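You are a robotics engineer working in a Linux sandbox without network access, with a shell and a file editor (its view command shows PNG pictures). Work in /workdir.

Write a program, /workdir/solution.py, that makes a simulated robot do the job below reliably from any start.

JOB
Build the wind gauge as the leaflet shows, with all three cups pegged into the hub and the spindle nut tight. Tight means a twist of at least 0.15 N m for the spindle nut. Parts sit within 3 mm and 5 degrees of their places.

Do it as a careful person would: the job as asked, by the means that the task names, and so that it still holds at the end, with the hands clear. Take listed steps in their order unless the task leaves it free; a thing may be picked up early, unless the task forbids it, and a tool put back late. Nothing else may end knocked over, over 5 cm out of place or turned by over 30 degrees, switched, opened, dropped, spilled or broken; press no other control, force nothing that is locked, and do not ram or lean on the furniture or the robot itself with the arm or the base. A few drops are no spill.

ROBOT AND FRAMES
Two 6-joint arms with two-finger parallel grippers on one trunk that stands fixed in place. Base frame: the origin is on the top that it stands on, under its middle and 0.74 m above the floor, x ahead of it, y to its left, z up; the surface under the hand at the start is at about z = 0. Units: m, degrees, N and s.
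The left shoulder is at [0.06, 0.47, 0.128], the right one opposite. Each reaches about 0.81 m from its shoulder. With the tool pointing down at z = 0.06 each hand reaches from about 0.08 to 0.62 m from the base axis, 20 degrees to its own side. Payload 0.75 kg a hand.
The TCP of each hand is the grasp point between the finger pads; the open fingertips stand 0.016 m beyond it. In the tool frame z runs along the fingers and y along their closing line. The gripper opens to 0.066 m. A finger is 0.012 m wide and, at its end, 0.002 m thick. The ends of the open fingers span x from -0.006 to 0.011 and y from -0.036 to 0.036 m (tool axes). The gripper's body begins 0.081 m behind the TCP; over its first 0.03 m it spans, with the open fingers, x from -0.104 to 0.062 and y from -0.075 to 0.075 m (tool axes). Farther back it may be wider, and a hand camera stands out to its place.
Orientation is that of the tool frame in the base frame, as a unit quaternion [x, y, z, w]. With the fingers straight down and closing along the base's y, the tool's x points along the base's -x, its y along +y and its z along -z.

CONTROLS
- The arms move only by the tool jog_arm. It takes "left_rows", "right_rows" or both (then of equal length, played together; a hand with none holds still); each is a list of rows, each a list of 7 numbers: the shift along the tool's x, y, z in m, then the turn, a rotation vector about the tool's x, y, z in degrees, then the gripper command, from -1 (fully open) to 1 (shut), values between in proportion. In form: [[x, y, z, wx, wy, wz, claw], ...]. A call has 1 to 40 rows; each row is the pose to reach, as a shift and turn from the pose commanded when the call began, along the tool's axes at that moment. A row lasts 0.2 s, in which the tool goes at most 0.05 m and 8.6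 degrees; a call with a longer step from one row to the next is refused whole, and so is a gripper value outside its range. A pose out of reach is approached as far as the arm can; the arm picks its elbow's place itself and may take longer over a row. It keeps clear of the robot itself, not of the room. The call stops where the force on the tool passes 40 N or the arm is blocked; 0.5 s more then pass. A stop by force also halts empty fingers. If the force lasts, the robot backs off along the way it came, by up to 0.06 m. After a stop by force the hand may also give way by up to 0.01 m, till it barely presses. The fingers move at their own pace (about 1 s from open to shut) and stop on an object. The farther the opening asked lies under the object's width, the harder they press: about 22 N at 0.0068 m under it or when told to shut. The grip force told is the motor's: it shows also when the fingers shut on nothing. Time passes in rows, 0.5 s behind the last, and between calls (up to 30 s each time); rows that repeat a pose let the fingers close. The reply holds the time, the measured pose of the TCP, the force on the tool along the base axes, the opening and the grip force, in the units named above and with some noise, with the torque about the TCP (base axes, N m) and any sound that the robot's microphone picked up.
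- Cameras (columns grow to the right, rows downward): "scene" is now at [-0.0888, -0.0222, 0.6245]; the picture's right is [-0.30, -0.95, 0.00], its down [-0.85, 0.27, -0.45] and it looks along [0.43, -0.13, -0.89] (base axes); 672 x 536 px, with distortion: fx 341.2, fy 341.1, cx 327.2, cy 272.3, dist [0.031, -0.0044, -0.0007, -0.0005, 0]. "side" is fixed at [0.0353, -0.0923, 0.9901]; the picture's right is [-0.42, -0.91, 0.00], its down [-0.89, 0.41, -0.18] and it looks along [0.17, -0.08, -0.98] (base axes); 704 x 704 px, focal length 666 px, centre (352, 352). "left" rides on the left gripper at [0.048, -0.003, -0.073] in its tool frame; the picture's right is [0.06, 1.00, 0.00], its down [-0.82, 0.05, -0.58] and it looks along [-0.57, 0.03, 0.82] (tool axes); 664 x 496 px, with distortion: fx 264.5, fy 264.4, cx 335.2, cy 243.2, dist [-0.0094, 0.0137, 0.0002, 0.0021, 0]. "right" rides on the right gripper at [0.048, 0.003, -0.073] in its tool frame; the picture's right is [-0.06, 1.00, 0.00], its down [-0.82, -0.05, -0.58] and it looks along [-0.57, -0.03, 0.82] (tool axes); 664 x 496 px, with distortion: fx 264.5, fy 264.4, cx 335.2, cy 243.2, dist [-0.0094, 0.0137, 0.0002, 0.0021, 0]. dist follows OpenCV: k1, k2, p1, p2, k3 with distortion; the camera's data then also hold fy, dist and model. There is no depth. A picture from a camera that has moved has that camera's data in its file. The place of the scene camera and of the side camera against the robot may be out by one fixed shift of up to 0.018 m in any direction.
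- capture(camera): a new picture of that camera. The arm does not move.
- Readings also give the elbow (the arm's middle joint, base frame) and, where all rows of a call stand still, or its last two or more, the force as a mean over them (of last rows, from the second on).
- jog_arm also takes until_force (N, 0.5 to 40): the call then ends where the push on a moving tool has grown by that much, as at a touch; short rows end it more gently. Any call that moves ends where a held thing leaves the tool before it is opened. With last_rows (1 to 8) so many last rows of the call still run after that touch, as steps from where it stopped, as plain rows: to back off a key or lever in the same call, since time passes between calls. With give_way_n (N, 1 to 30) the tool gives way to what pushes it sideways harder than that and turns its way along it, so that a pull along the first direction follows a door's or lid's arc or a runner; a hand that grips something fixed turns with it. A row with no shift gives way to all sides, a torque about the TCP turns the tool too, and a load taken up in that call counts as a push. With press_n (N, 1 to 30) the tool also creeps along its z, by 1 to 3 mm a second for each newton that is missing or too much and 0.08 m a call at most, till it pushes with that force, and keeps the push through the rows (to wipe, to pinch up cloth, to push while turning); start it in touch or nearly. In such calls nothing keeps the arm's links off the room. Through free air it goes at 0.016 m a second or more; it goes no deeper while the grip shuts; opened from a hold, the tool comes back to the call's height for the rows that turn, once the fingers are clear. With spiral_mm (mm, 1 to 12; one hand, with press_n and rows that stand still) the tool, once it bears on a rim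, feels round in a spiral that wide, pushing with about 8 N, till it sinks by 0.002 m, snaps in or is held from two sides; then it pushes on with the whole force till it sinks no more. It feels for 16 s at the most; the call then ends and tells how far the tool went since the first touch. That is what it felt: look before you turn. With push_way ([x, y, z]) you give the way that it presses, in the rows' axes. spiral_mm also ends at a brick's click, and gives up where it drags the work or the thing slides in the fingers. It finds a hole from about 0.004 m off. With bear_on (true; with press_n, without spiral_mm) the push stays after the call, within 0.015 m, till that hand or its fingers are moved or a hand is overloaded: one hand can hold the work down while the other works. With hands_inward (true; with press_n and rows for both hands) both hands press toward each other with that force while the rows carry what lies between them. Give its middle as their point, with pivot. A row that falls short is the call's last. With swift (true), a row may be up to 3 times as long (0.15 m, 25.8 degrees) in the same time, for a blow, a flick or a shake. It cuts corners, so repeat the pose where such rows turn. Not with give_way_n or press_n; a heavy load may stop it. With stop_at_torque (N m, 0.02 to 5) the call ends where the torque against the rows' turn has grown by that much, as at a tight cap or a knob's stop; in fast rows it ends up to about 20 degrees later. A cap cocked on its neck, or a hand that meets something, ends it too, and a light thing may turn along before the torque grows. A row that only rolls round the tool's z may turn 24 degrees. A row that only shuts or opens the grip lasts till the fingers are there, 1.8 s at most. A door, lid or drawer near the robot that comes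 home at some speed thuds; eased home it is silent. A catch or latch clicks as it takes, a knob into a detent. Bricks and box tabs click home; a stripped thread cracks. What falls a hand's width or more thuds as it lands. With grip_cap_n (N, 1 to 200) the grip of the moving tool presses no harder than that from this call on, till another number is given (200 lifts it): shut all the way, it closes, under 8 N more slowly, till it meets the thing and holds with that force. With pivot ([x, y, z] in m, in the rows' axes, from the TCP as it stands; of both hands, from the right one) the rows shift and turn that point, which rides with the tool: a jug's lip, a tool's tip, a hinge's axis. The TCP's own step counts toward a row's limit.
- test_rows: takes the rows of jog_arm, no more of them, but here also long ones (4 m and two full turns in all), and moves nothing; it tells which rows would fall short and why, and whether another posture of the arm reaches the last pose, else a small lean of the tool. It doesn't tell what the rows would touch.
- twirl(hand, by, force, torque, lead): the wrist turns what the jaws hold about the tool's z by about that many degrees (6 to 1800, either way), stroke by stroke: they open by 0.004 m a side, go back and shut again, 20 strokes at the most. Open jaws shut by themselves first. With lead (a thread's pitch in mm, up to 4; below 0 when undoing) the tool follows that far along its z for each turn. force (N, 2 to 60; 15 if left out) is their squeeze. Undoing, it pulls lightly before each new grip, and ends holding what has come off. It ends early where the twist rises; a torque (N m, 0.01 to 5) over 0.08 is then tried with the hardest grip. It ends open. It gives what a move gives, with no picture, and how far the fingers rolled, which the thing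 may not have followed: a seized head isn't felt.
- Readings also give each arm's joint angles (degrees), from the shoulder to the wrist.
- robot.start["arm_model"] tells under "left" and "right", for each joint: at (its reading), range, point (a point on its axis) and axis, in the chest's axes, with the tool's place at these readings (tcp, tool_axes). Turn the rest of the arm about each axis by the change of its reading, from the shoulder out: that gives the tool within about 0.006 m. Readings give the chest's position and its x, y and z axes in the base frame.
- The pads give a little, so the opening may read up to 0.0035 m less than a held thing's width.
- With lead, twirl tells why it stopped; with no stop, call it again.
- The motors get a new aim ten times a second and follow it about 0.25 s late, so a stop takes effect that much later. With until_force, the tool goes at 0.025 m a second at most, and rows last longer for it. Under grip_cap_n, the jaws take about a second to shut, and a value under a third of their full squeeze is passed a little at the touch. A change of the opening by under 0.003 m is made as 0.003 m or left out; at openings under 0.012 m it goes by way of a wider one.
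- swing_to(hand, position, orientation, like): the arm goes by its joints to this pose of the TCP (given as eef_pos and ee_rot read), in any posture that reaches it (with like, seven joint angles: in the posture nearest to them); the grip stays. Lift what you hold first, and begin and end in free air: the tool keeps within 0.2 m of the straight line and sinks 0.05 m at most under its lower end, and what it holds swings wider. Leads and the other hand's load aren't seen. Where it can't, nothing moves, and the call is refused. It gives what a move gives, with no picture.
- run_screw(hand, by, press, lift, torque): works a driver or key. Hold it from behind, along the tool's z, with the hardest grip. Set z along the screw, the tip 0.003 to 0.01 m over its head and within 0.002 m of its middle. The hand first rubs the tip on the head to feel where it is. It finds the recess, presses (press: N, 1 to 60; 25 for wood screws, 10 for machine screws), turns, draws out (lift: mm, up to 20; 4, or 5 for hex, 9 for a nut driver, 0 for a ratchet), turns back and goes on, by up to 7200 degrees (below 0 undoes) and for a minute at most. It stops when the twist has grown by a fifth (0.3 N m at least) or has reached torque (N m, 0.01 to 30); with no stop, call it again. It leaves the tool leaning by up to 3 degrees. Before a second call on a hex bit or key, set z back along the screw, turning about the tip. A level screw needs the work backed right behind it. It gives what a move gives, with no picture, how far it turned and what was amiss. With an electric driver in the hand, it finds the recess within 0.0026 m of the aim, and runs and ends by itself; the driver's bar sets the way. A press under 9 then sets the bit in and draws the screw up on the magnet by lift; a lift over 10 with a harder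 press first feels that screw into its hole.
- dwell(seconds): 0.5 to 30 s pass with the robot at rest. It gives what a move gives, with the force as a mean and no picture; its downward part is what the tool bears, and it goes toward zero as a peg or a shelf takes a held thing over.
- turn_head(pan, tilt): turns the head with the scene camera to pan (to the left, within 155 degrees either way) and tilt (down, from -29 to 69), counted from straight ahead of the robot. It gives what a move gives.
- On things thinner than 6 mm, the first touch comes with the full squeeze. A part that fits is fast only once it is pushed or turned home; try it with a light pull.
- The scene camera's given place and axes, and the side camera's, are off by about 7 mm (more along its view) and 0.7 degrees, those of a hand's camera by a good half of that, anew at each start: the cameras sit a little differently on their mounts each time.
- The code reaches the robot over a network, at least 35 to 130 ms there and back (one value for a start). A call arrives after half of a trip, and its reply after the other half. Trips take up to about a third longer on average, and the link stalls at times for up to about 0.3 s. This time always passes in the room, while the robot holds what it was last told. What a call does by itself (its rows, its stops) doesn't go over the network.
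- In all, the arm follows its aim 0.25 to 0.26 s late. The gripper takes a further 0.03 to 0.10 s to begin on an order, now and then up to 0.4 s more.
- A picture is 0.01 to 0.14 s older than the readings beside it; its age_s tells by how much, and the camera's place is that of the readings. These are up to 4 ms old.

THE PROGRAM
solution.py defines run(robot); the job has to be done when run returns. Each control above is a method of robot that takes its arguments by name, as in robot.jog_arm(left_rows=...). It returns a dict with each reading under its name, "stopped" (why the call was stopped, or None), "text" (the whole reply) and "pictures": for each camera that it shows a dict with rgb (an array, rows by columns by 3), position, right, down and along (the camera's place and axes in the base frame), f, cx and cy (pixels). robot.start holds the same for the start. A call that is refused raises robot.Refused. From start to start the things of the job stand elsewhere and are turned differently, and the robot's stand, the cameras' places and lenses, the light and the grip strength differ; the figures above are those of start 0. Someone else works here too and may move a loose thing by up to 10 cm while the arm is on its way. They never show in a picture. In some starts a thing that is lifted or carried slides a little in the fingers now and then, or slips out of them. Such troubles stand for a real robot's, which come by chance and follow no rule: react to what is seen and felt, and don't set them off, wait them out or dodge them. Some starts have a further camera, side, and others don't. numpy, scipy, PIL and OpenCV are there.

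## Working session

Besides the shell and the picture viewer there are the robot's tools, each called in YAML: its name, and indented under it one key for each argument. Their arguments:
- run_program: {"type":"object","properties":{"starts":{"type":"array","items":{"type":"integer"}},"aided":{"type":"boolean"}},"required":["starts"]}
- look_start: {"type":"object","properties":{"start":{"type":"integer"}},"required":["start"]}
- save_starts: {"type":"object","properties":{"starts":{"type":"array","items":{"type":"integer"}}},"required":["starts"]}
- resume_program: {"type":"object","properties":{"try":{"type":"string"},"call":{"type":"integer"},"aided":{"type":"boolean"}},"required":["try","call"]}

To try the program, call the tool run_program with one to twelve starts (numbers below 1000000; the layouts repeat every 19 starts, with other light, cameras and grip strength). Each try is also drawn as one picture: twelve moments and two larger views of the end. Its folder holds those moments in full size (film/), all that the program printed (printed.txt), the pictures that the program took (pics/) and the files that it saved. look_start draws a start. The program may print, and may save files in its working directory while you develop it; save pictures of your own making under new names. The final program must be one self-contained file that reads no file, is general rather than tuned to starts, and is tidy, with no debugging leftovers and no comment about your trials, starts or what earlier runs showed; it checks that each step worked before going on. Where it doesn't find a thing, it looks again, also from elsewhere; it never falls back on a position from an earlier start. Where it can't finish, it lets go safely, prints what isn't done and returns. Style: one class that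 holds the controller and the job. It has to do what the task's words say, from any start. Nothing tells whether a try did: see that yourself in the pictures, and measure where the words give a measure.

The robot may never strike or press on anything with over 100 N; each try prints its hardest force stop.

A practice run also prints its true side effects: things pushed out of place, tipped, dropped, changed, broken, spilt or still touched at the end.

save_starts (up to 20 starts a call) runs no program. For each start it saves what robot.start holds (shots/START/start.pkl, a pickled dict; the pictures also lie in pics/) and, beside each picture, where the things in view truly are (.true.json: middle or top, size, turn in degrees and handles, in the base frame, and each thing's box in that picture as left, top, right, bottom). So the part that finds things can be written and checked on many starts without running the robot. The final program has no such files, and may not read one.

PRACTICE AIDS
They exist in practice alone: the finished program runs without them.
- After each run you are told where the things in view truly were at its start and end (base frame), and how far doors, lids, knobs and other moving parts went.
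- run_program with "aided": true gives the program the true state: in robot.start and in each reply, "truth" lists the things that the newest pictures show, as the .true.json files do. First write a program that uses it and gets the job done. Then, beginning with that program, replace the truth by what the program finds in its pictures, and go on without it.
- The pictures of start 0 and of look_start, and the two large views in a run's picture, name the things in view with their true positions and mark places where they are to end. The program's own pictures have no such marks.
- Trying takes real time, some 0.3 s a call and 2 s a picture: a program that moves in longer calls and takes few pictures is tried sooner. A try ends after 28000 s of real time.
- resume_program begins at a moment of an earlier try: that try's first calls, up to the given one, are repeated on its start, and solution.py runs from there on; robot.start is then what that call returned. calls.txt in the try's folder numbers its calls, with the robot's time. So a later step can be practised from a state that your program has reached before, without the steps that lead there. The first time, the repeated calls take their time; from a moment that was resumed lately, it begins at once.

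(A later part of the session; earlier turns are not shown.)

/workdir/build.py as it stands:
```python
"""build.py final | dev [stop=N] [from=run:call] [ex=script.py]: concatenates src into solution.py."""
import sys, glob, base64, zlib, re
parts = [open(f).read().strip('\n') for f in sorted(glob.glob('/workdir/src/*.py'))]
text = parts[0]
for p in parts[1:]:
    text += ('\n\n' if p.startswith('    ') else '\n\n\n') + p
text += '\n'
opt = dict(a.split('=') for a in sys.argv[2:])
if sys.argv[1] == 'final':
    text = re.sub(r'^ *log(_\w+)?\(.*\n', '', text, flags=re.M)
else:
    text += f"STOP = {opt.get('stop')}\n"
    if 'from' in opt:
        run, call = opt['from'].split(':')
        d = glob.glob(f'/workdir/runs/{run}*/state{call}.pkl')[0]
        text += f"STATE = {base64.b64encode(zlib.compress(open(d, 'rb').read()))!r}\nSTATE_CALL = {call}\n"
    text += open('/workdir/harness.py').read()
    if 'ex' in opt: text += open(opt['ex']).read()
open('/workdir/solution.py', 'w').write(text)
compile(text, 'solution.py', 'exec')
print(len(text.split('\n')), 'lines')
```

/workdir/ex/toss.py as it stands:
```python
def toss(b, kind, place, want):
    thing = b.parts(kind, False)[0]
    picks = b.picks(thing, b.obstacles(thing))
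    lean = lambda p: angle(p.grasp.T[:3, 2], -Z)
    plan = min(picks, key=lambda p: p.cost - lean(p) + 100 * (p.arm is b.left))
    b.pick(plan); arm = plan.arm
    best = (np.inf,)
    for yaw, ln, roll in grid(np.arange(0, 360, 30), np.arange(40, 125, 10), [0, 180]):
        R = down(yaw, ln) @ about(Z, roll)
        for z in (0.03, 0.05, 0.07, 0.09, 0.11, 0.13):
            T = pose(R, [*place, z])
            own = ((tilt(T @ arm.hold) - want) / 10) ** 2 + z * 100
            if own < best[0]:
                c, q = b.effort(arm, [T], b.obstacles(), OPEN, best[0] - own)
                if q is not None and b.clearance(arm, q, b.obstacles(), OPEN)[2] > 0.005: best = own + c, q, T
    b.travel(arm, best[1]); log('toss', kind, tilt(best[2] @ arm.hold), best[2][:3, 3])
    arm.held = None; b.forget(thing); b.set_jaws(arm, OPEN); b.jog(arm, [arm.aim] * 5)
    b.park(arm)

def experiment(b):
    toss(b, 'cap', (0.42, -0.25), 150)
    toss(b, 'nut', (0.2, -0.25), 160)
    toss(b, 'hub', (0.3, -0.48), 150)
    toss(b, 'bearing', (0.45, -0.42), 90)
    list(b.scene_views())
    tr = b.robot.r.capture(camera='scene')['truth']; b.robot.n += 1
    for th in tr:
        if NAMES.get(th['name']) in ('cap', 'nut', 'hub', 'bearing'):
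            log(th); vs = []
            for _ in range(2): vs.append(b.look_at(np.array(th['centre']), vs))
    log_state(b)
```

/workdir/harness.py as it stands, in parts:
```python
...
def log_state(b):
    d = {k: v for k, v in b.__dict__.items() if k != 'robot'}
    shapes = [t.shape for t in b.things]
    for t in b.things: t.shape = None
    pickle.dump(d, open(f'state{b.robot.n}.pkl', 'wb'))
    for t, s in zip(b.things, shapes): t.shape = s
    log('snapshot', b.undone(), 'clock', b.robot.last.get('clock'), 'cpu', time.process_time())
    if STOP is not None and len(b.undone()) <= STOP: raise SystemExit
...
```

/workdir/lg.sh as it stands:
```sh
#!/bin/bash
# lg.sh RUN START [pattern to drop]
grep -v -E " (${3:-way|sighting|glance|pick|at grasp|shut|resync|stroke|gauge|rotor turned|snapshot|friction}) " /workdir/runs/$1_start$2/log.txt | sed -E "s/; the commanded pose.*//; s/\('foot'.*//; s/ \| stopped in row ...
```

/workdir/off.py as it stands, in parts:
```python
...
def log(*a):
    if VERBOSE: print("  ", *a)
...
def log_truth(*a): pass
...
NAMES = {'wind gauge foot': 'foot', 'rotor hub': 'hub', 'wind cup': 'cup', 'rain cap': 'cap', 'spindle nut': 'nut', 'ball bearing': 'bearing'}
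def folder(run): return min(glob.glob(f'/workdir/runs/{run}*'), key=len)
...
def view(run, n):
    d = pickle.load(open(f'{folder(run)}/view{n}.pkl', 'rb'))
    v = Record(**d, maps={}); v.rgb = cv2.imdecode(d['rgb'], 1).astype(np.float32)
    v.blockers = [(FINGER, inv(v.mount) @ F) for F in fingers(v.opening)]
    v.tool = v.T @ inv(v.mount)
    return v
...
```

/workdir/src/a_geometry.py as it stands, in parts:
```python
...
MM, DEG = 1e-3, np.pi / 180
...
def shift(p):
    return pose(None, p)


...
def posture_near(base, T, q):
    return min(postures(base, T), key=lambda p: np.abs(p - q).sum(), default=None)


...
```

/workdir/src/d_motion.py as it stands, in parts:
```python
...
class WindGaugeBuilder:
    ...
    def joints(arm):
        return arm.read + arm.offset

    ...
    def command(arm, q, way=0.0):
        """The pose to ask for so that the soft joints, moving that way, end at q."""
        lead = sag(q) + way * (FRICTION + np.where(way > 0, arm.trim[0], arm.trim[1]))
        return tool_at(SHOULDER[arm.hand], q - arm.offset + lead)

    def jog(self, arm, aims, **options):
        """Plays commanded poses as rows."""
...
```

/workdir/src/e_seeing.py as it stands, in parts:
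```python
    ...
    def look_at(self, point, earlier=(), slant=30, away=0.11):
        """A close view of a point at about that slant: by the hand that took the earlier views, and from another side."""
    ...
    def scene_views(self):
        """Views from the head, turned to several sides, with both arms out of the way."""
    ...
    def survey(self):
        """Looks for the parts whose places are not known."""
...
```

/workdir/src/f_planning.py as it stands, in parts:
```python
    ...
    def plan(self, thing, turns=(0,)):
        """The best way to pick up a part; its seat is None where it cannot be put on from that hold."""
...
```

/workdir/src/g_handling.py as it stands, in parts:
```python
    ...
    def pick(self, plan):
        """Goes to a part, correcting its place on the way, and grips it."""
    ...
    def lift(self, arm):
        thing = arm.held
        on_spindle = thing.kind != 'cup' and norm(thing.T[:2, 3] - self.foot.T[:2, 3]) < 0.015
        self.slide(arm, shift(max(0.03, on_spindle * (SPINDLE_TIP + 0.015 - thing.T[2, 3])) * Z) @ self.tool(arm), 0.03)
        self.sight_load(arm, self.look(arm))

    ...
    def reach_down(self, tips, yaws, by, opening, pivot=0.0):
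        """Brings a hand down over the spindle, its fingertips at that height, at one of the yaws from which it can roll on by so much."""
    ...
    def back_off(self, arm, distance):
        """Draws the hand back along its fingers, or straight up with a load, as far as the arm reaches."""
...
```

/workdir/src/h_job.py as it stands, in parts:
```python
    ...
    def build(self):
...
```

resume_program:
  try: "027_start13"
  call: 97
  aided: true

```text
start 13: the program ran to its end; ended at 1239 s after 617 calls; force stops 0; side effects: none; picture: runs/028_start13/film.png
truly, at the start (base frame, m): ball bearing middle [0.32, -0.165, 0.007], turned -135.0 degrees; rotor hub middle [0.329, -0.283, 0.024], turned -92.0 degrees; wind cup middle [0.185, 0.07, 0.009], turned 38.0 degrees; wind cup middle [0.331, 0.171, 0.033], turned -94.0 degrees; wind cup middle [0.413, 0.091, 0.012], turned -137.0 degrees; rain cap middle [0.212, -0.038, 0.006], turned 91.0 degrees; spindle nut middle [0.478, -0.315, 0.015], turned -77.0 degrees; wind gauge foot middle [0.337, -0.05, 0.076], turned -90.0 degrees; wind gauge cup board middle [0.33, 0.177, 0.015], turned -94.0 degrees; wind gauge leaflet middle [0.608, -0.043, 0.133], turned -89.0 degrees; wind gauge hub board middle [0.334, -0.293, 0.012], turned -92.0 degrees
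truly, at the end (base frame, m): ball bearing middle [0.337, -0.05, 0.087], turned -54.0 degrees; rotor hub middle [0.337, -0.05, 0.11], turned -93.0 degrees; wind cup middle [0.324, -0.113, 0.118], turned -93.0 degrees; wind cup middle [0.289, -0.007, 0.119], turned 147.0 degrees; wind cup middle [0.398, -0.03, 0.119], turned 27.0 degrees; rain cap middle [0.337, -0.05, 0.131], turned 158.0 degrees; spindle nut middle [0.337, -0.05, 0.151], turned 121.0 degrees; wind gauge foot middle [0.337, -0.05, 0.076], turned -90.0 degrees; wind gauge hub board middle [0.334, -0.293, 0.012], turned -92.0 degrees; wind gauge cup board middle [0.327, 0.176, 0.015], turned -93.0 degrees; wind gauge leaflet middle [0.608, -0.043, 0.133], turned -89.0 degrees
Setback: the cup slipped out of the fingers
Setback: the cup does not sit right
Setback: the cup had to be put down for a better hold
```

```bash
cd /workdir; W=160 ./lg.sh 028 13 | grep -v -E " (load|over|inspect|room) " | head -90
```

```text
97 plan bearing right 0.71 3.14 [ 54.1   6.5 109.7  -7.6  56.2  42.9] [ 0.2  0.  -1. ]
123 SABOTAGE bearing
130 lowered bearing -0.04
139 confirm bearing at [334.3 -49.7  86.4] tilt 1 err [-2.7  0.3 -0.6] t0 share 0.74 [0.49 0.49] [-0.  -0.1 -0.5  0.5  0.3 -0. ]
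139 plan hub right 0.00 0.00 [ 35.7  -2.  114.3  -0.   67.7 -82.5] [ 0.  0. -1.]
165 SABOTAGE hub
172 lowered hub 1.28
181 confirm hub at [334.6 -49.8 108.4] tilt 0 err [-2.4  1.2 -1.6] t0 share 0.82 [0.61 0.61] [-0.2  0.  -1.3 -0.2 -0.1 -0. ]
266 plan cup left 1.04 3.84 [-42.7  35.8  62.   -4.2  83.4  95.3] [-0.1 -1.  -0. ]
301 blocked 14.59 11.30
302 TEXT jog_arm the left tool went since the first touch: [-0.0044, 0.0013, -0.0013]
302 felt [-4.9 -0.3 -2.2 -2.3 -1.9  2.8]
302 lowered cup -2.19
313 confirm cup at [321.6  14.3 115.6] tilt 4 err [-2.4  1.3 -1.4] t4 share 0.88 [0.62 0.62] [-0.7 -1.6 -0.6 -3.8 -0.7  1.2]
313 plan cup right 0.32 2.14 [ 78.3   2.  114.2   0.5  63.2  48.2] [-0.2 -1.  -0. ]
327 TEXT jog_arm heard: thud | stopped in row 15 (right hand): the held thing left the tool
327 SETBACK the cup slipped out of the fingers
336 confirm cup at [398.5 -70.5 137.7] tilt 0 err [ 74.5 -83.5  20.7] t4 share 0.05 [0.02 0.01] [ 2.2 -1.4 18.4  0.2  0.1 -0.6]
345 plan cup right 8.81 10.74 [  96.6   -4.2  126.6   -4.7   41.  -160.9] [-0.2  1.  -0. ]
378 SABOTAGE cup
382 lowered cup -1.36
392 confirm cup at [397.3 -68.  120.4] tilt 5 err [-1.7  2.  -2.6] t5 share 0.86 [0.61 0.50] [-0.4  1.7  5.1  1.6  4.6  0.5]
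392 SETBACK the cup does not sit right
399 confirm cup at [397.4 -68.8 121.6] tilt 5 err [-1.6  1.2 -1.4] t5 share 0.87 [0.66 0.52] [-0.3  0.4  6.2  1.1  4.7  0.4]
399 plan cup right 1.19 1.29 [ 52.6  36.8  39.4  -0.9 102.9  61.6] [ 0.1  0.  -1. ]
412 blocked 7.17 4.26
413 TEXT jog_arm the right tool went since the first touch: [-0.0003, -0.0029, -0.0006]
413 felt [-0.2 -1.9  2.8  0.2 -1.  -4.1]
414 lowered cup 2.76
424 confirm cup at [397.4 -68.2 116.3] tilt 4 err [-0.6  1.8 -1.7] t4 share 0.88 [0.65 0.63] [-0.1 -0.3 -0.4 -0.3  3.6 -0. ]
444 plan cup left 0.36 1.09 [-47.6  13.1  95.4   3.8  74.5  45.8] [-0.1  0.  -1. ]
481 SETBACK the cup had to be put down for a better hold
510 plan cup left 2.15 3.36 [-27.   -1.5 120.3 -19.2  64.9 -71.9] [-0.4 -0.9 -0. ]
545 blocked 14.50 11.30
546 TEXT jog_arm the left tool went since the first touch: [-0.0066, 0.0024, -0.0011]
546 felt [-7.7  1.2 -2.1 -2.9 -1.6  2.6]
546 lowered cup -2.09
557 confirm cup at [339.5  15.2 117.6] tilt 3 err [-1.5  1.2 -1.4] t3 share 0.83 [0.65 0.59] [ 0.4 -1.3  0.5 -2.7  0.9 -0.7]
557 TURN 50
581 TURN -50
606 plan cap right 0.54 1.20 [75.8 38.  60.2  8.8 86.6 60.7] [-0.2 -0.  -1. ]
634 SABOTAGE cap
641 lowered cap 1.16
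649 confirm cap at [334.7 -49.6 131.3] tilt 1 err [-2.3  0.4  0.3] t0 share 0.85 [0.41 0.41] [-0.6 -0.3 -0.1  0.9 -0.4  0. ]
649 TURN 50
672 plan nut right 0.00 0.00 [20.1 20.2 87.9 -0.  72.  65.7] [ 0.  0. -1.]
705 lowered nut 2.77
714 confirm nut at [334.3 -49.4 150.3] tilt 1 err [-2.7  0.6 -0.7] t0 share 0.79 [0.71 0.71] [ 0.   0.3 -0.7 -0.5  1.1  0. ]
```

```bash
cd /workdir && awk '($1>=444 && $1<=481) || ($1>=557 && $1<=606) || ($1>=649 && $1<=672)' runs/028_start13/log.txt | grep -v -E " (way|glance|snapshot) " | cut -c1-150; awk '$1>=285 && $1<=302' runs/028_start13/log.txt | grep -v " way " | cut -c1-170
```

```text
444 rotor turned 0 1.34
444 gauge  share 0.80 [ 0.2 -0.5 -0.3] [ 0.1  0.3 -0. ]
444 gauge  share 0.87 [ 0.3 -0.2 -0.2] [-0.1 -0.1  1.2]
444 plan cup left 0.36 1.09 [-47.6  13.1  95.4   3.8  74.5  45.8] [-0.1  0.  -1. ]
448 pick cup at [329.  171.8  30.9] tilt 2 err [-3.   0.8 -2.1] t1 share 0.87 [ 0.  -0.   0.5  0.2 -1.   0.1]
452 pick cup at [328.9 171.6  31. ] tilt 2 err [-3.1  0.6 -2. ] t1 share 0.85 [ 0.  -0.4 -0.1 -0.5 -0.3 -0.1]
458 at grasp [-0.6  0.7 -0.5  0.3  0.3  0.2]
459 shut 6.80
461 load cup at [325.  168.6  62.1] tilt 1 err [-2.   0.6 -1.9] t1 share 0.88 [ 0.  -0.6  0.1 -0.1 -0.2 -0.5]
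464 load cup at [316.7   8.4 170.5] tilt 14 err [0.7 1.4 0.5] t14 share 0.79 [ 5.8 -0.2 -3.6  0.5 14.4  0.1]
464 rotor turned -3 0.64
464 gauge  share 0.92 [0.1 0.1 0.1] [-0.3  0.5  1.4]
467 load cup at [323.2 321.7 110.2] tilt 75 err [-0.8  0.7 -0.8] t73 share 0.76 [-0.8  0.1  1.  -0.2 -0.4 -0. ]
481 inspect cup at [302.8 272.6  10. ] tilt 90 err [-2.2  0.6 -2. ] t90 share 0.90 [0.91 0.90 0.62 0.91 0.52 0.51 0.50 0.42 0.37 0.62] 0.53 0.74
481 SETBACK the cup had to be put down for a better hold
557 rotor turned 15 1.23
557 gauge  share 0.80 [-0.2  0.8 -1.2] [ 0.1  0.3 -1.1]
557 gauge  share 0.78 [-0. -0. -1.] [-0.3  0.   0.5]
557 confirm cup at [339.5  15.2 117.6] tilt 3 err [-1.5  1.2 -1.4] t3 share 0.83 [0.65 0.59] [ 0.4 -1.3  0.5 -2.7  0.9 -0.7]
557 TURN 50
563 gauge  share 0.80 [-0.1 -0.8  0.5] [ 0.4  0.1 -0.2]
581 rotor turned -3 1.64
581 gauge  share 0.81 [-0.1 -0.4 -0.6] [ 0.2 -0.3  0.7]
581 gauge  share 0.81 [ 0.2 -0.3 -0.9] [ 0.2 -0.1  0.6]
581 TURN -50
589 gauge  share 0.75 [-0.2  0.5  0.2] [-0.3 -0.2  0.5]
606 rotor turned -3 1.84
606 gauge  share 0.84 [-0.1 -0.1 -0.4] [-0.2 -0.1  1.4]
606 gauge  share 0.86 [-0.1  0.3 -1. ] [-0.3 -0.3 -0. ]
606 plan cap right 0.54 1.20 [75.8 38.  60.2  8.8 86.6 60.7] [-0.2 -0.  -1. ]
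649 rotor turned 0 1.34
649 gauge  share 0.81 [ 0.7 -0.1 -0. ] [0.1 0.2 0.4]
649 gauge  share 0.82 [ 0.8  0.2 -0.4] [-0.1  0.1  0.4]
649 confirm cap at [334.7 -49.6 131.3] tilt 1 err [-2.3  0.4  0.3] t0 share 0.85 [0.41 0.41] [-0.6 -0.3 -0.1  0.9 -0.4  0. ]
649 TURN 50
654 gauge  share 0.97 [-0.9  0.1  1.1] [0.1 0.  0. ]
672 rotor turned 6 1.15
672 gauge  share 0.82 [-0.9 -0.7 -0.4] [ 0.4 -0.3  0.2]
672 gauge  share 0.82 [-0.4 -0.7 -0.6] [ 0.7 -0.1  0.3]
672 plan nut right 0.00 0.00 [20.1 20.2 87.9 -0.  72.  65.7] [ 0.  0. -1.]
287 load cup at [326.3   8.  176.4] tilt 1 err [-0.7  2.  -0.6] t1 share 0.84 [-0.1  0.1  0.3  0.3 -0.1  0.1]
287 rotor turned 3 0.22
287 gauge  share 0.85 [ 0.6  1.7 -1.5] [ 0.7  0.3 -3.9]
298 over [336.9  -2.5 140. ] ('cup', [0.36, 0.009, 0.141], 76.0, 0) ('foot', [0.337, -0.05, 0.076], -90.0, 0)
301 blocked 14.59 11.30
302 TEXT jog_arm the left tool went since the first touch: [-0.0044, 0.0013, -0.0013]
302 felt [-4.9 -0.3 -2.2 -2.3 -1.9  2.8]
302 lowered cup -2.19
```

```bash
cd /workdir && python3 - <<'E'
s=open('ex/toss.py').read()
s=s.replace("b.pick(plan); arm = plan.arm","b.pick(plan); arm = plan.arm; b.lift(arm)")
s=s[:s.index("    list(b.scene_views())")]+"    b.survey(); log_state(b); b.build()\n"
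s=s.replace("(0.2, -0.25), 160","(0.22, -0.2), 160").replace("(0.42, -0.25), 150","(0.42, -0.45), 150").replace("(0.45, -0.42), 90","(0.2, -0.1), 90")
open('ex/toss.py','w').write(s)
E
python3 build.py dev from=027_start17:97 ex=ex/toss.py stop=0; ls runs/027_start17/state*
```

```text
1696 lines
runs/027_start17/state156.pkl
runs/027_start17/state195.pkl
runs/027_start17/state310.pkl
runs/027_start17/state363.pkl
runs/027_start17/state407.pkl
runs/027_start17/state462.pkl
runs/027_start17/state505.pkl
runs/027_start17/state615.pkl
runs/027_start17/state97.pkl
```

resume_program:
  try: "027_start17"
  call: 97
  aided: true

```text
start 17: the program ran to its end; ended at 1068 s after 555 calls; force stops 0; side effects: none; picture: runs/029_start17/film.png
truly, at the start (base frame, m): ball bearing middle [0.445, -0.099, 0.007], turned 68.0 degrees; rotor hub middle [0.314, -0.293, 0.024], turned -87.0 degrees; wind cup middle [0.312, 0.05, 0.009], turned -22.0 degrees; wind cup middle [0.339, 0.184, 0.033], turned -90.0 degrees; wind cup middle [0.151, 0.04, 0.009], turned -161.0 degrees; rain cap middle [0.182, -0.08, 0.006], turned 96.0 degrees; spindle nut middle [0.216, -0.314, 0.015], turned -128.0 degrees; wind gauge foot middle [0.337, -0.05, 0.076], turned -90.0 degrees; wind gauge cup board middle [0.337, 0.19, 0.015], turned -90.0 degrees; wind gauge hub board middle [0.32, -0.302, 0.012], turned -87.0 degrees; wind gauge leaflet middle [0.61, -0.038, 0.133], turned -90.0 degrees
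truly, at the end (base frame, m): ball bearing middle [0.337, -0.05, 0.087], turned -17.0 degrees; rotor hub middle [0.337, -0.05, 0.11], turned 156.0 degrees; wind cup middle [0.334, -0.114, 0.119], turned -84.0 degrees; wind cup middle [0.283, -0.015, 0.119], turned 156.0 degrees; wind cup middle [0.394, -0.02, 0.119], turned 36.0 degrees; rain cap middle [0.337, -0.05, 0.131], turned 121.0 degrees; spindle nut middle [0.337, -0.05, 0.151], turned -45.0 degrees; wind gauge foot middle [0.337, -0.05, 0.076], turned -90.0 degrees; wind gauge hub board middle [0.32, -0.302, 0.012], turned -87.0 degrees; wind gauge leaflet middle [0.61, -0.038, 0.133], turned -90.0 degrees; wind gauge cup board middle [0.335, 0.188, 0.015], turned -90.0 degrees
Setback: the bearing slipped out of the fingers
```

```bash
cd /workdir && W=150 ./lg.sh 029 17 | grep -E "toss|inspect|plan|SETB|TEXT" | head -40 | cut -c1-135
```

```text
113 toss cap 130.10 [ 0.4 -0.5  0.1]
114 TEXT jog_arm heard: thud
131 toss nut 140.66 [ 0.2 -0.2  0.1]
132 TEXT jog_arm heard: thud
151 toss hub 139.86 [ 0.3 -0.5  0.1]
173 toss bearing 79.88 [ 0.2 -0.1  0. ]
184 inspect hub at [ 237.9 -534.5   14.3] tilt 0 err [ 4.9  0.5 -1.7] t0 share 0.88 [0.91 0.80 0.27 0.20 0.33 0.27 0.30 0.20 0.22 0.22 
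190 inspect cap at [ 415.6 -512.2    5.4] tilt 0 err [ 4.6  1.8 -0.6] t0 share 0.96 [0.98 0.90 0.97 0.97 0.07 0.07] 0.64 0.67
196 inspect nut at [ 130.9 -187.3   11.8] tilt 90 err [ 2.9 -1.3 -1.2] t90 share 0.89 [0.89 0.48 0.49 0.39 0.40 0.35 0.40 0.34 0.42 0.3
202 inspect bearing at [204.9 -83.4  14. ] tilt 91 err [ 2.9 -1.4 -1. ] t90 share 0.77 [0.76 0.77 0.21 0.18 0.20 0.18 0.15] 0.56 0.70
202 plan bearing right 9.43 11.88 [  43.7    5.9  123.9   53.5   51.5 -108.5] [ 0.8 -0.  -0.6]
219 TEXT jog_arm stopped in row 16 (right hand): the held thing left the tool
219 SETBACK the bearing slipped out of the fingers
237 inspect bearing at [285.8 -52.6  22.8] tilt 11 err [ 2.8 -0.6 -1.2] t11 share 0.93 [0.93 0.93 0.38 0.47 0.92 0.38 0.38] 0.58 0.81
237 plan bearing right 5.88 9.07 [ 80.3   8.3 117.8 -53.3  41.7 -93.2] [-0.4 -0.2 -0.9]
277 TEXT jog_arm the right tool went since the first touch: [0.0004, -0.0017, -0.0518]
289 plan hub right 0.00 0.00 [-20.8 -28.2 140.1   0.   68.   96.8] [ 0.  0. -1.]
371 inspect cup at [137.3   0.3   7.8] tilt 90 err [ 1.3 -1.7 -1.2] t90 share 0.92 [0.92 0.92 0.58 0.85 0.50 0.59 0.46 0.46 0.45 0.46] 
394 plan cup left 1.51 6.30 [-73.2  10.6 110.3  33.   43.4 -72.6] [ 0.3 -1.  -0. ]
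444 plan cup right 0.17 1.84 [  72.6   30.1   73.3    9.9   80.1 -108.9] [-0.1 -1.  -0. ]
515 plan cup left 1.02 1.29 [-49.7  20.   86.8   9.8  84.7  38.3] [-0.2  0.  -1. ]
559 plan cap right 0.00 1.15 [ -6.8   6.3 109.9   0.   63.8   7.5] [ 0.  0. -1.]
596 TEXT jog_arm the right tool went since the first touch: [-0.0004, -0.0013, -0.0114]
605 plan nut right 12.85 13.12 [ 79.1  32.   83.5  -3.5 106.5 152.5] [ 0.7  0.2 -0.6]
642 TEXT jog_arm the right tool went since the first touch: [0.0005, -0.0004, -0.0051]
```

```bash
cd /workdir && cat > t50.py <<'E'
from off import *
for run in sorted(glob.glob('runs/02[67]_start*')):
    run=run.split('/')[1]; n=max(int(re.findall(r'view(\d+)',f)[0]) for f in glob.glob(folder(run)+'/view*.pkl'))
    tr=view(run,n).truth
    print(run,*[f"{NAMES[t['name']]}:{t['centre'][2]*1e3:.0f}/t{t['tilt']}" for t in tr if t['name'] in NAMES])
print(tr[0])
E
python3 t50.py; cat > ex/press.py <<'E'

def experiment(b):
    arm, T = b.reach_down(0.0975, range(0, 360, 15), 0, 0.016)
    log_truth('before', arm); log([t for t in b.robot.truth if 'bearing' in t['name']])
    for dz in (4, 7, 10, 12, 14, 16):
        r = b.jog(arm, [b.command(arm, posture_near(arm.base, shift(-dz * MM * Z) @ T, b.joints(arm)))] * 4)
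        log_truth('press', arm, dz, r[arm.hand + '_contact_force']); log([(t['centre'], t['size']) for t in b.robot.truth if 'bearing' in t['name']])
        if r['stopped']: break
    b.back_off(arm, 0.08)
    b.look_at(np.array([0.56, -0.04, 0.13]), slant=65, away=0.2)
E
python3 build.py dev from=027_start13:144 ex=ex/press.py
```

```text
026_start1 bearing:87/t0 hub:110/t0 cup:119/t3 cup:118/t3 cup:119/t3 cap:131/t0 nut:145/t0 foot:76/t0
026_start15 bearing:87/t0 hub:110/t0 cup:119/t3 cup:119/t3 cup:119/t3 cap:131/t0 nut:145/t0 foot:76/t0
026_start2 bearing:87/t0 hub:110/t0 cup:119/t3 cup:119/t3 cup:118/t3 cap:131/t0 nut:145/t0 foot:76/t0
026_start3 bearing:87/t0 hub:110/t0 cup:118/t3 cup:119/t3 cup:119/t3 cap:131/t0 nut:145/t0 foot:76/t0
026_start4 bearing:87/t0 hub:110/t0 cup:119/t3 cup:119/t3 cup:119/t3 cap:131/t0 nut:145/t0 foot:76/t0
026_start6 bearing:87/t0 hub:110/t0 cup:119/t3 cup:119/t3 cup:118/t3 cap:131/t0 nut:145/t0 foot:76/t0
026_start7 bearing:87/t0 hub:110/t0 cup:119/t3 cup:119/t3 cup:118/t3 cap:131/t0 nut:145/t0 foot:76/t0
026_start8 bearing:87/t0 hub:110/t0 cup:119/t2 cup:119/t3 cup:118/t3 cap:131/t0 nut:145/t0 foot:76/t0
027_start0 bearing:87/t0 hub:110/t0 cup:118/t3 cup:119/t3 cup:119/t3 cap:131/t0 nut:145/t0 foot:76/t0
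027_start10 bearing:87/t0 hub:110/t0 cup:118/t3 cup:119/t3 cup:119/t3 cap:131/t0 nut:145/t0 foot:76/t0
027_start11 bearing:87/t0 hub:110/t0 cup:119/t3 cup:119/t3 cup:119/t3 cap:131/t0 nut:145/t0 foot:76/t0
027_start12 bearing:87/t0 hub:110/t0 cup:119/t3 cup:119/t3 cup:119/t3 cap:131/t0 nut:145/t0 foot:76/t0
027_start13 bearing:87/t0 hub:110/t0 cup:119/t3 cup:119/t3 cup:118/t3 cap:131/t0 nut:145/t0 foot:76/t0
027_start14 bearing:87/t0 hub:110/t0 cup:119/t3 cup:119/t3 cup:119/t3 cap:131/t0 nut:145/t0 foot:76/t0
027_start16 bearing:13/t29 hub:24/t0 cup:9/t90 cup:33/t1 cup:19/t74 cap:6/t0 nut:7/t0 foot:76/t0
027_start17 bearing:87/t0 hub:110/t0 cup:118/t3 cup:119/t3 cup:119/t3 cap:131/t0 nut:145/t0 foot:76/t0
027_start18 bearing:87/t0 hub:110/t0 cup:119/t3 cup:119/t3 cup:118/t3 cap:131/t0 nut:145/t0 foot:76/t0
027_start5 bearing:87/t0 hub:110/t0 cup:119/t3 cup:119/t3 cup:119/t3 cap:131/t0 nut:145/t0 foot:76/t0
027_start9 bearing:87/t0 hub:110/t0 cup:119/t3 cup:119/t3 cup:119/t3 cap:131/t0 nut:145/t0 foot:76/t0
{'name': 'ball bearing', 'centre': [0.337, -0.1, 0.087], 'size': [0.03, 0.03, 0.014], 'yaw': 137.0, 'tilt': 0, 'foot_top_z': [0.08, 0.094]}
1680 lines
```

resume_program:
  try: "027_start13"
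  call: 144
  aided: true

```text
start 13: the program ran to its end; ended at 302 s after 28 calls; force stops 0; side effects: none; picture: runs/030_start13/film.png
truly, at the start (base frame, m): ball bearing middle [0.32, -0.165, 0.007], turned -135.0 degrees; rotor hub middle [0.329, -0.283, 0.024], turned -92.0 degrees; wind cup middle [0.185, 0.07, 0.009], turned 38.0 degrees; wind cup middle [0.331, 0.171, 0.033], turned -94.0 degrees; wind cup middle [0.413, 0.091, 0.012], turned -137.0 degrees; rain cap middle [0.212, -0.038, 0.006], turned 91.0 degrees; spindle nut middle [0.478, -0.315, 0.015], turned -77.0 degrees; wind gauge foot middle [0.337, -0.05, 0.076], turned -90.0 degrees; wind gauge cup board middle [0.33, 0.177, 0.015], turned -94.0 degrees; wind gauge leaflet middle [0.608, -0.043, 0.133], turned -89.0 degrees; wind gauge hub board middle [0.334, -0.293, 0.012], turned -92.0 degrees
truly, at the end (base frame, m): ball bearing middle [0.337, -0.05, 0.087], turned -138.0 degrees; rotor hub middle [0.329, -0.283, 0.024], turned -92.0 degrees; wind cup middle [0.185, 0.07, 0.009], turned 38.0 degrees; wind cup middle [0.331, 0.171, 0.033], turned -94.0 degrees; wind cup middle [0.413, 0.091, 0.012], turned -137.0 degrees; rain cap middle [0.212, -0.038, 0.006], turned 91.0 degrees; spindle nut middle [0.478, -0.315, 0.015], turned -77.0 degrees; wind gauge foot middle [0.337, -0.05, 0.076], turned -90.0 degrees; wind gauge leaflet middle [0.608, -0.043, 0.133], turned -89.0 degrees; wind gauge cup board middle [0.33, 0.177, 0.015], turned -94.0 degrees; wind gauge hub board middle [0.334, -0.293, 0.012], turned -92.0 degrees
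```

```bash
cd /workdir && grep -v " way " runs/030_start13/log.txt | cut -c1-130; f=$(ls runs/030_start13/pics/*[tt].png | grep -E "left|right" | tail -1); echo $f; python3 -c "
import cv2,sys
im=cv2.imread('$f'); cv2.imwrite('v/a.jpg',cv2.resize(im,None,fx=2.4,fy=2.4,interpolation=cv2.INTER_CUBIC))"
```

```text
149 gauge  share 0.92 [0.3 0.4 0.4] [-0.3  0.3  0. ]
154 before [335.7 -48.7 114.3] ('nut', [0.478, -0.315, 0.015], -77.0, 0) ('foot', [0.337, -0.05, 0.076], -90.0, 0)
154 [{'name': 'ball bearing', 'centre': [0.337, -0.05, 0.087], 'size': [0.03, 0.03, 0.014], 'yaw': -138.0, 'tilt': 0, 'foot_top_z'
156 press [335.9 -47.9 114.1] 4 [1.80 3.50 1.40] ('nut', [0.478, -0.315, 0.015], -77.0, 0) ('foot', [0.337, -0.05, 0.076], -90.0, 
156 [([0.337, -0.05, 0.087], [0.03, 0.03, 0.014])]
158 press [336.2 -47.5 113.2] 7 [-1.30 -2.30 1.90] ('nut', [0.478, -0.315, 0.015], -77.0, 0) ('foot', [0.337, -0.05, 0.076], -90.0
158 [([0.337, -0.05, 0.087], [0.03, 0.03, 0.014])]
160 press [336.4 -47.3 110.4] 10 [3.20 3.80 3.30] ('nut', [0.478, -0.315, 0.015], -77.0, 0) ('foot', [0.337, -0.05, 0.076], -90.0,
160 [([0.337, -0.05, 0.087], [0.03, 0.03, 0.014])]
162 press [336.5 -47.  108.9] 12 [3.80 6.40 7.20] ('nut', [0.478, -0.315, 0.015], -77.0, 0) ('foot', [0.337, -0.05, 0.076], -90.0,
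162 [([0.337, -0.05, 0.087], [0.03, 0.03, 0.014])]
164 press [336.6 -46.9 108.8] 14 [5.90 8.40 10.00] ('nut', [0.478, -0.315, 0.015], -77.0, 0) ('foot', [0.337, -0.05, 0.076], -90.0
164 [([0.337, -0.05, 0.087], [0.03, 0.03, 0.014])]
166 press [336.6 -47.  108.8] 16 [3.60 7.60 9.90] ('nut', [0.478, -0.315, 0.015], -77.0, 0) ('foot', [0.337, -0.05, 0.076], -90.0,
166 [([0.337, -0.05, 0.087], [0.03, 0.03, 0.014])]
runs/030_start13/pics/203_right.png
```

View /workdir/v/a.jpg

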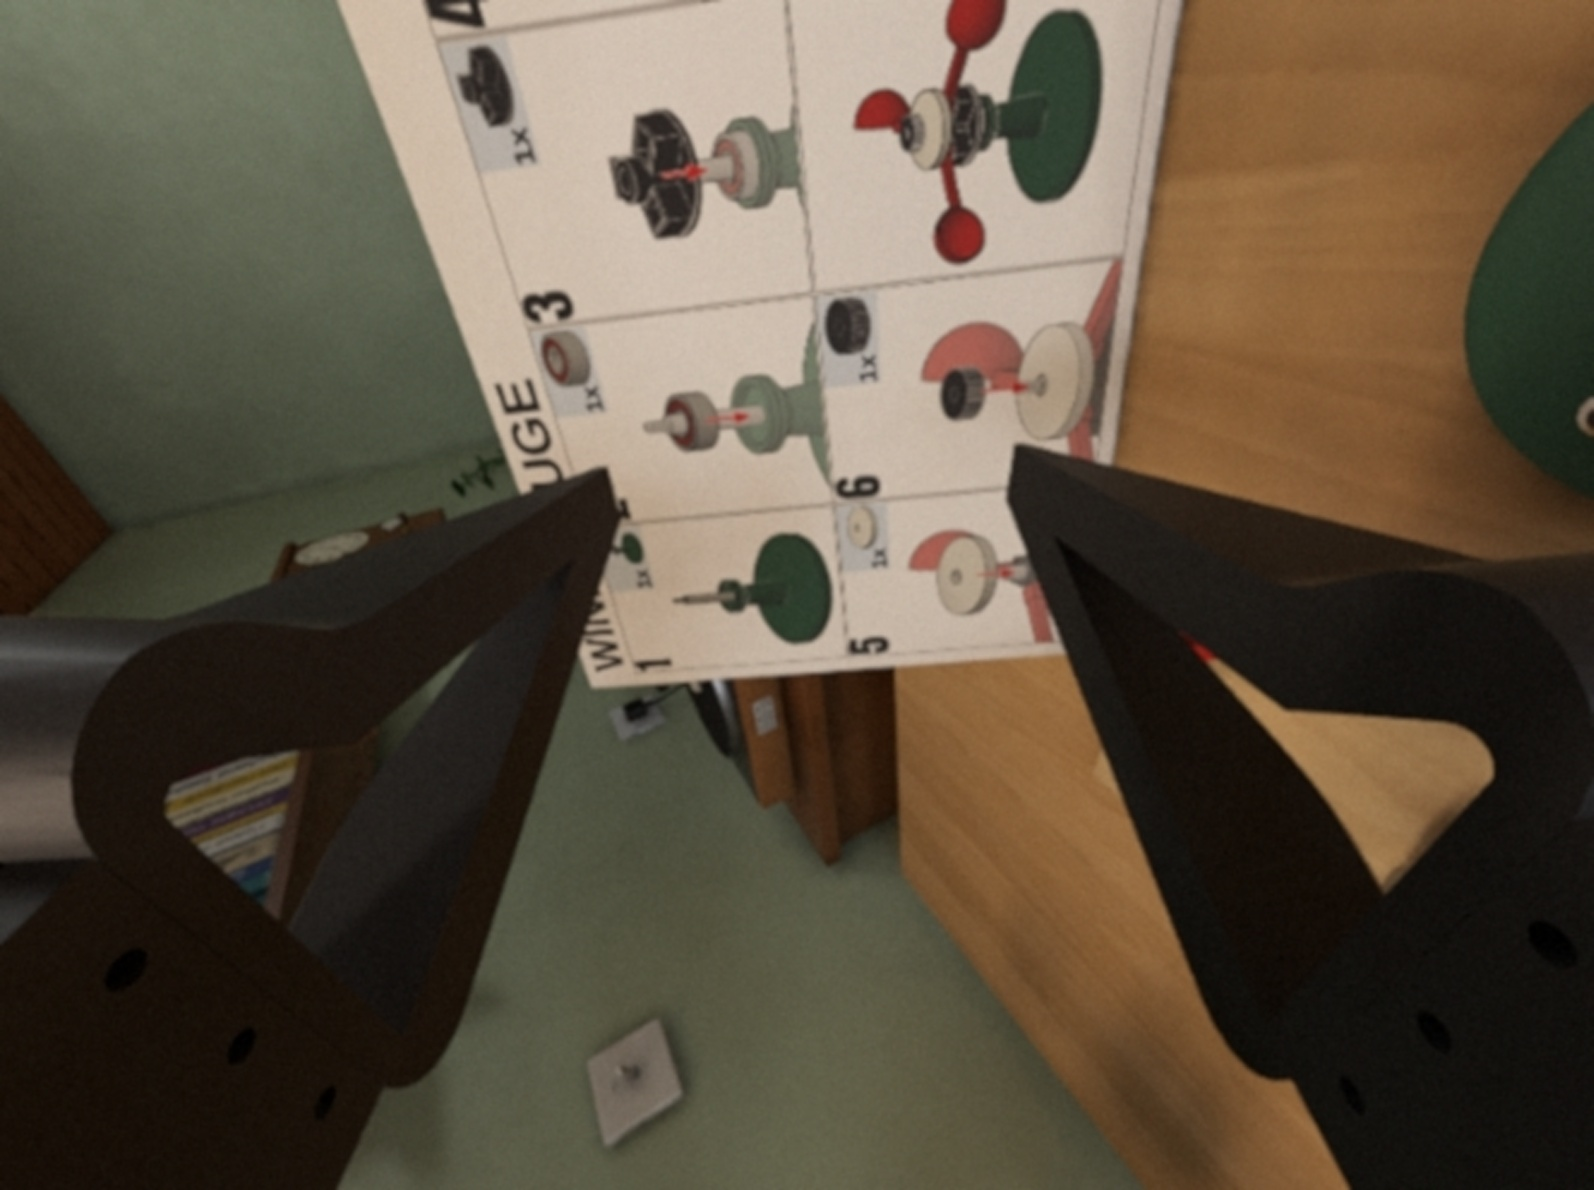

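```bash
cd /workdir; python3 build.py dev
```

```text
1668 lines
```

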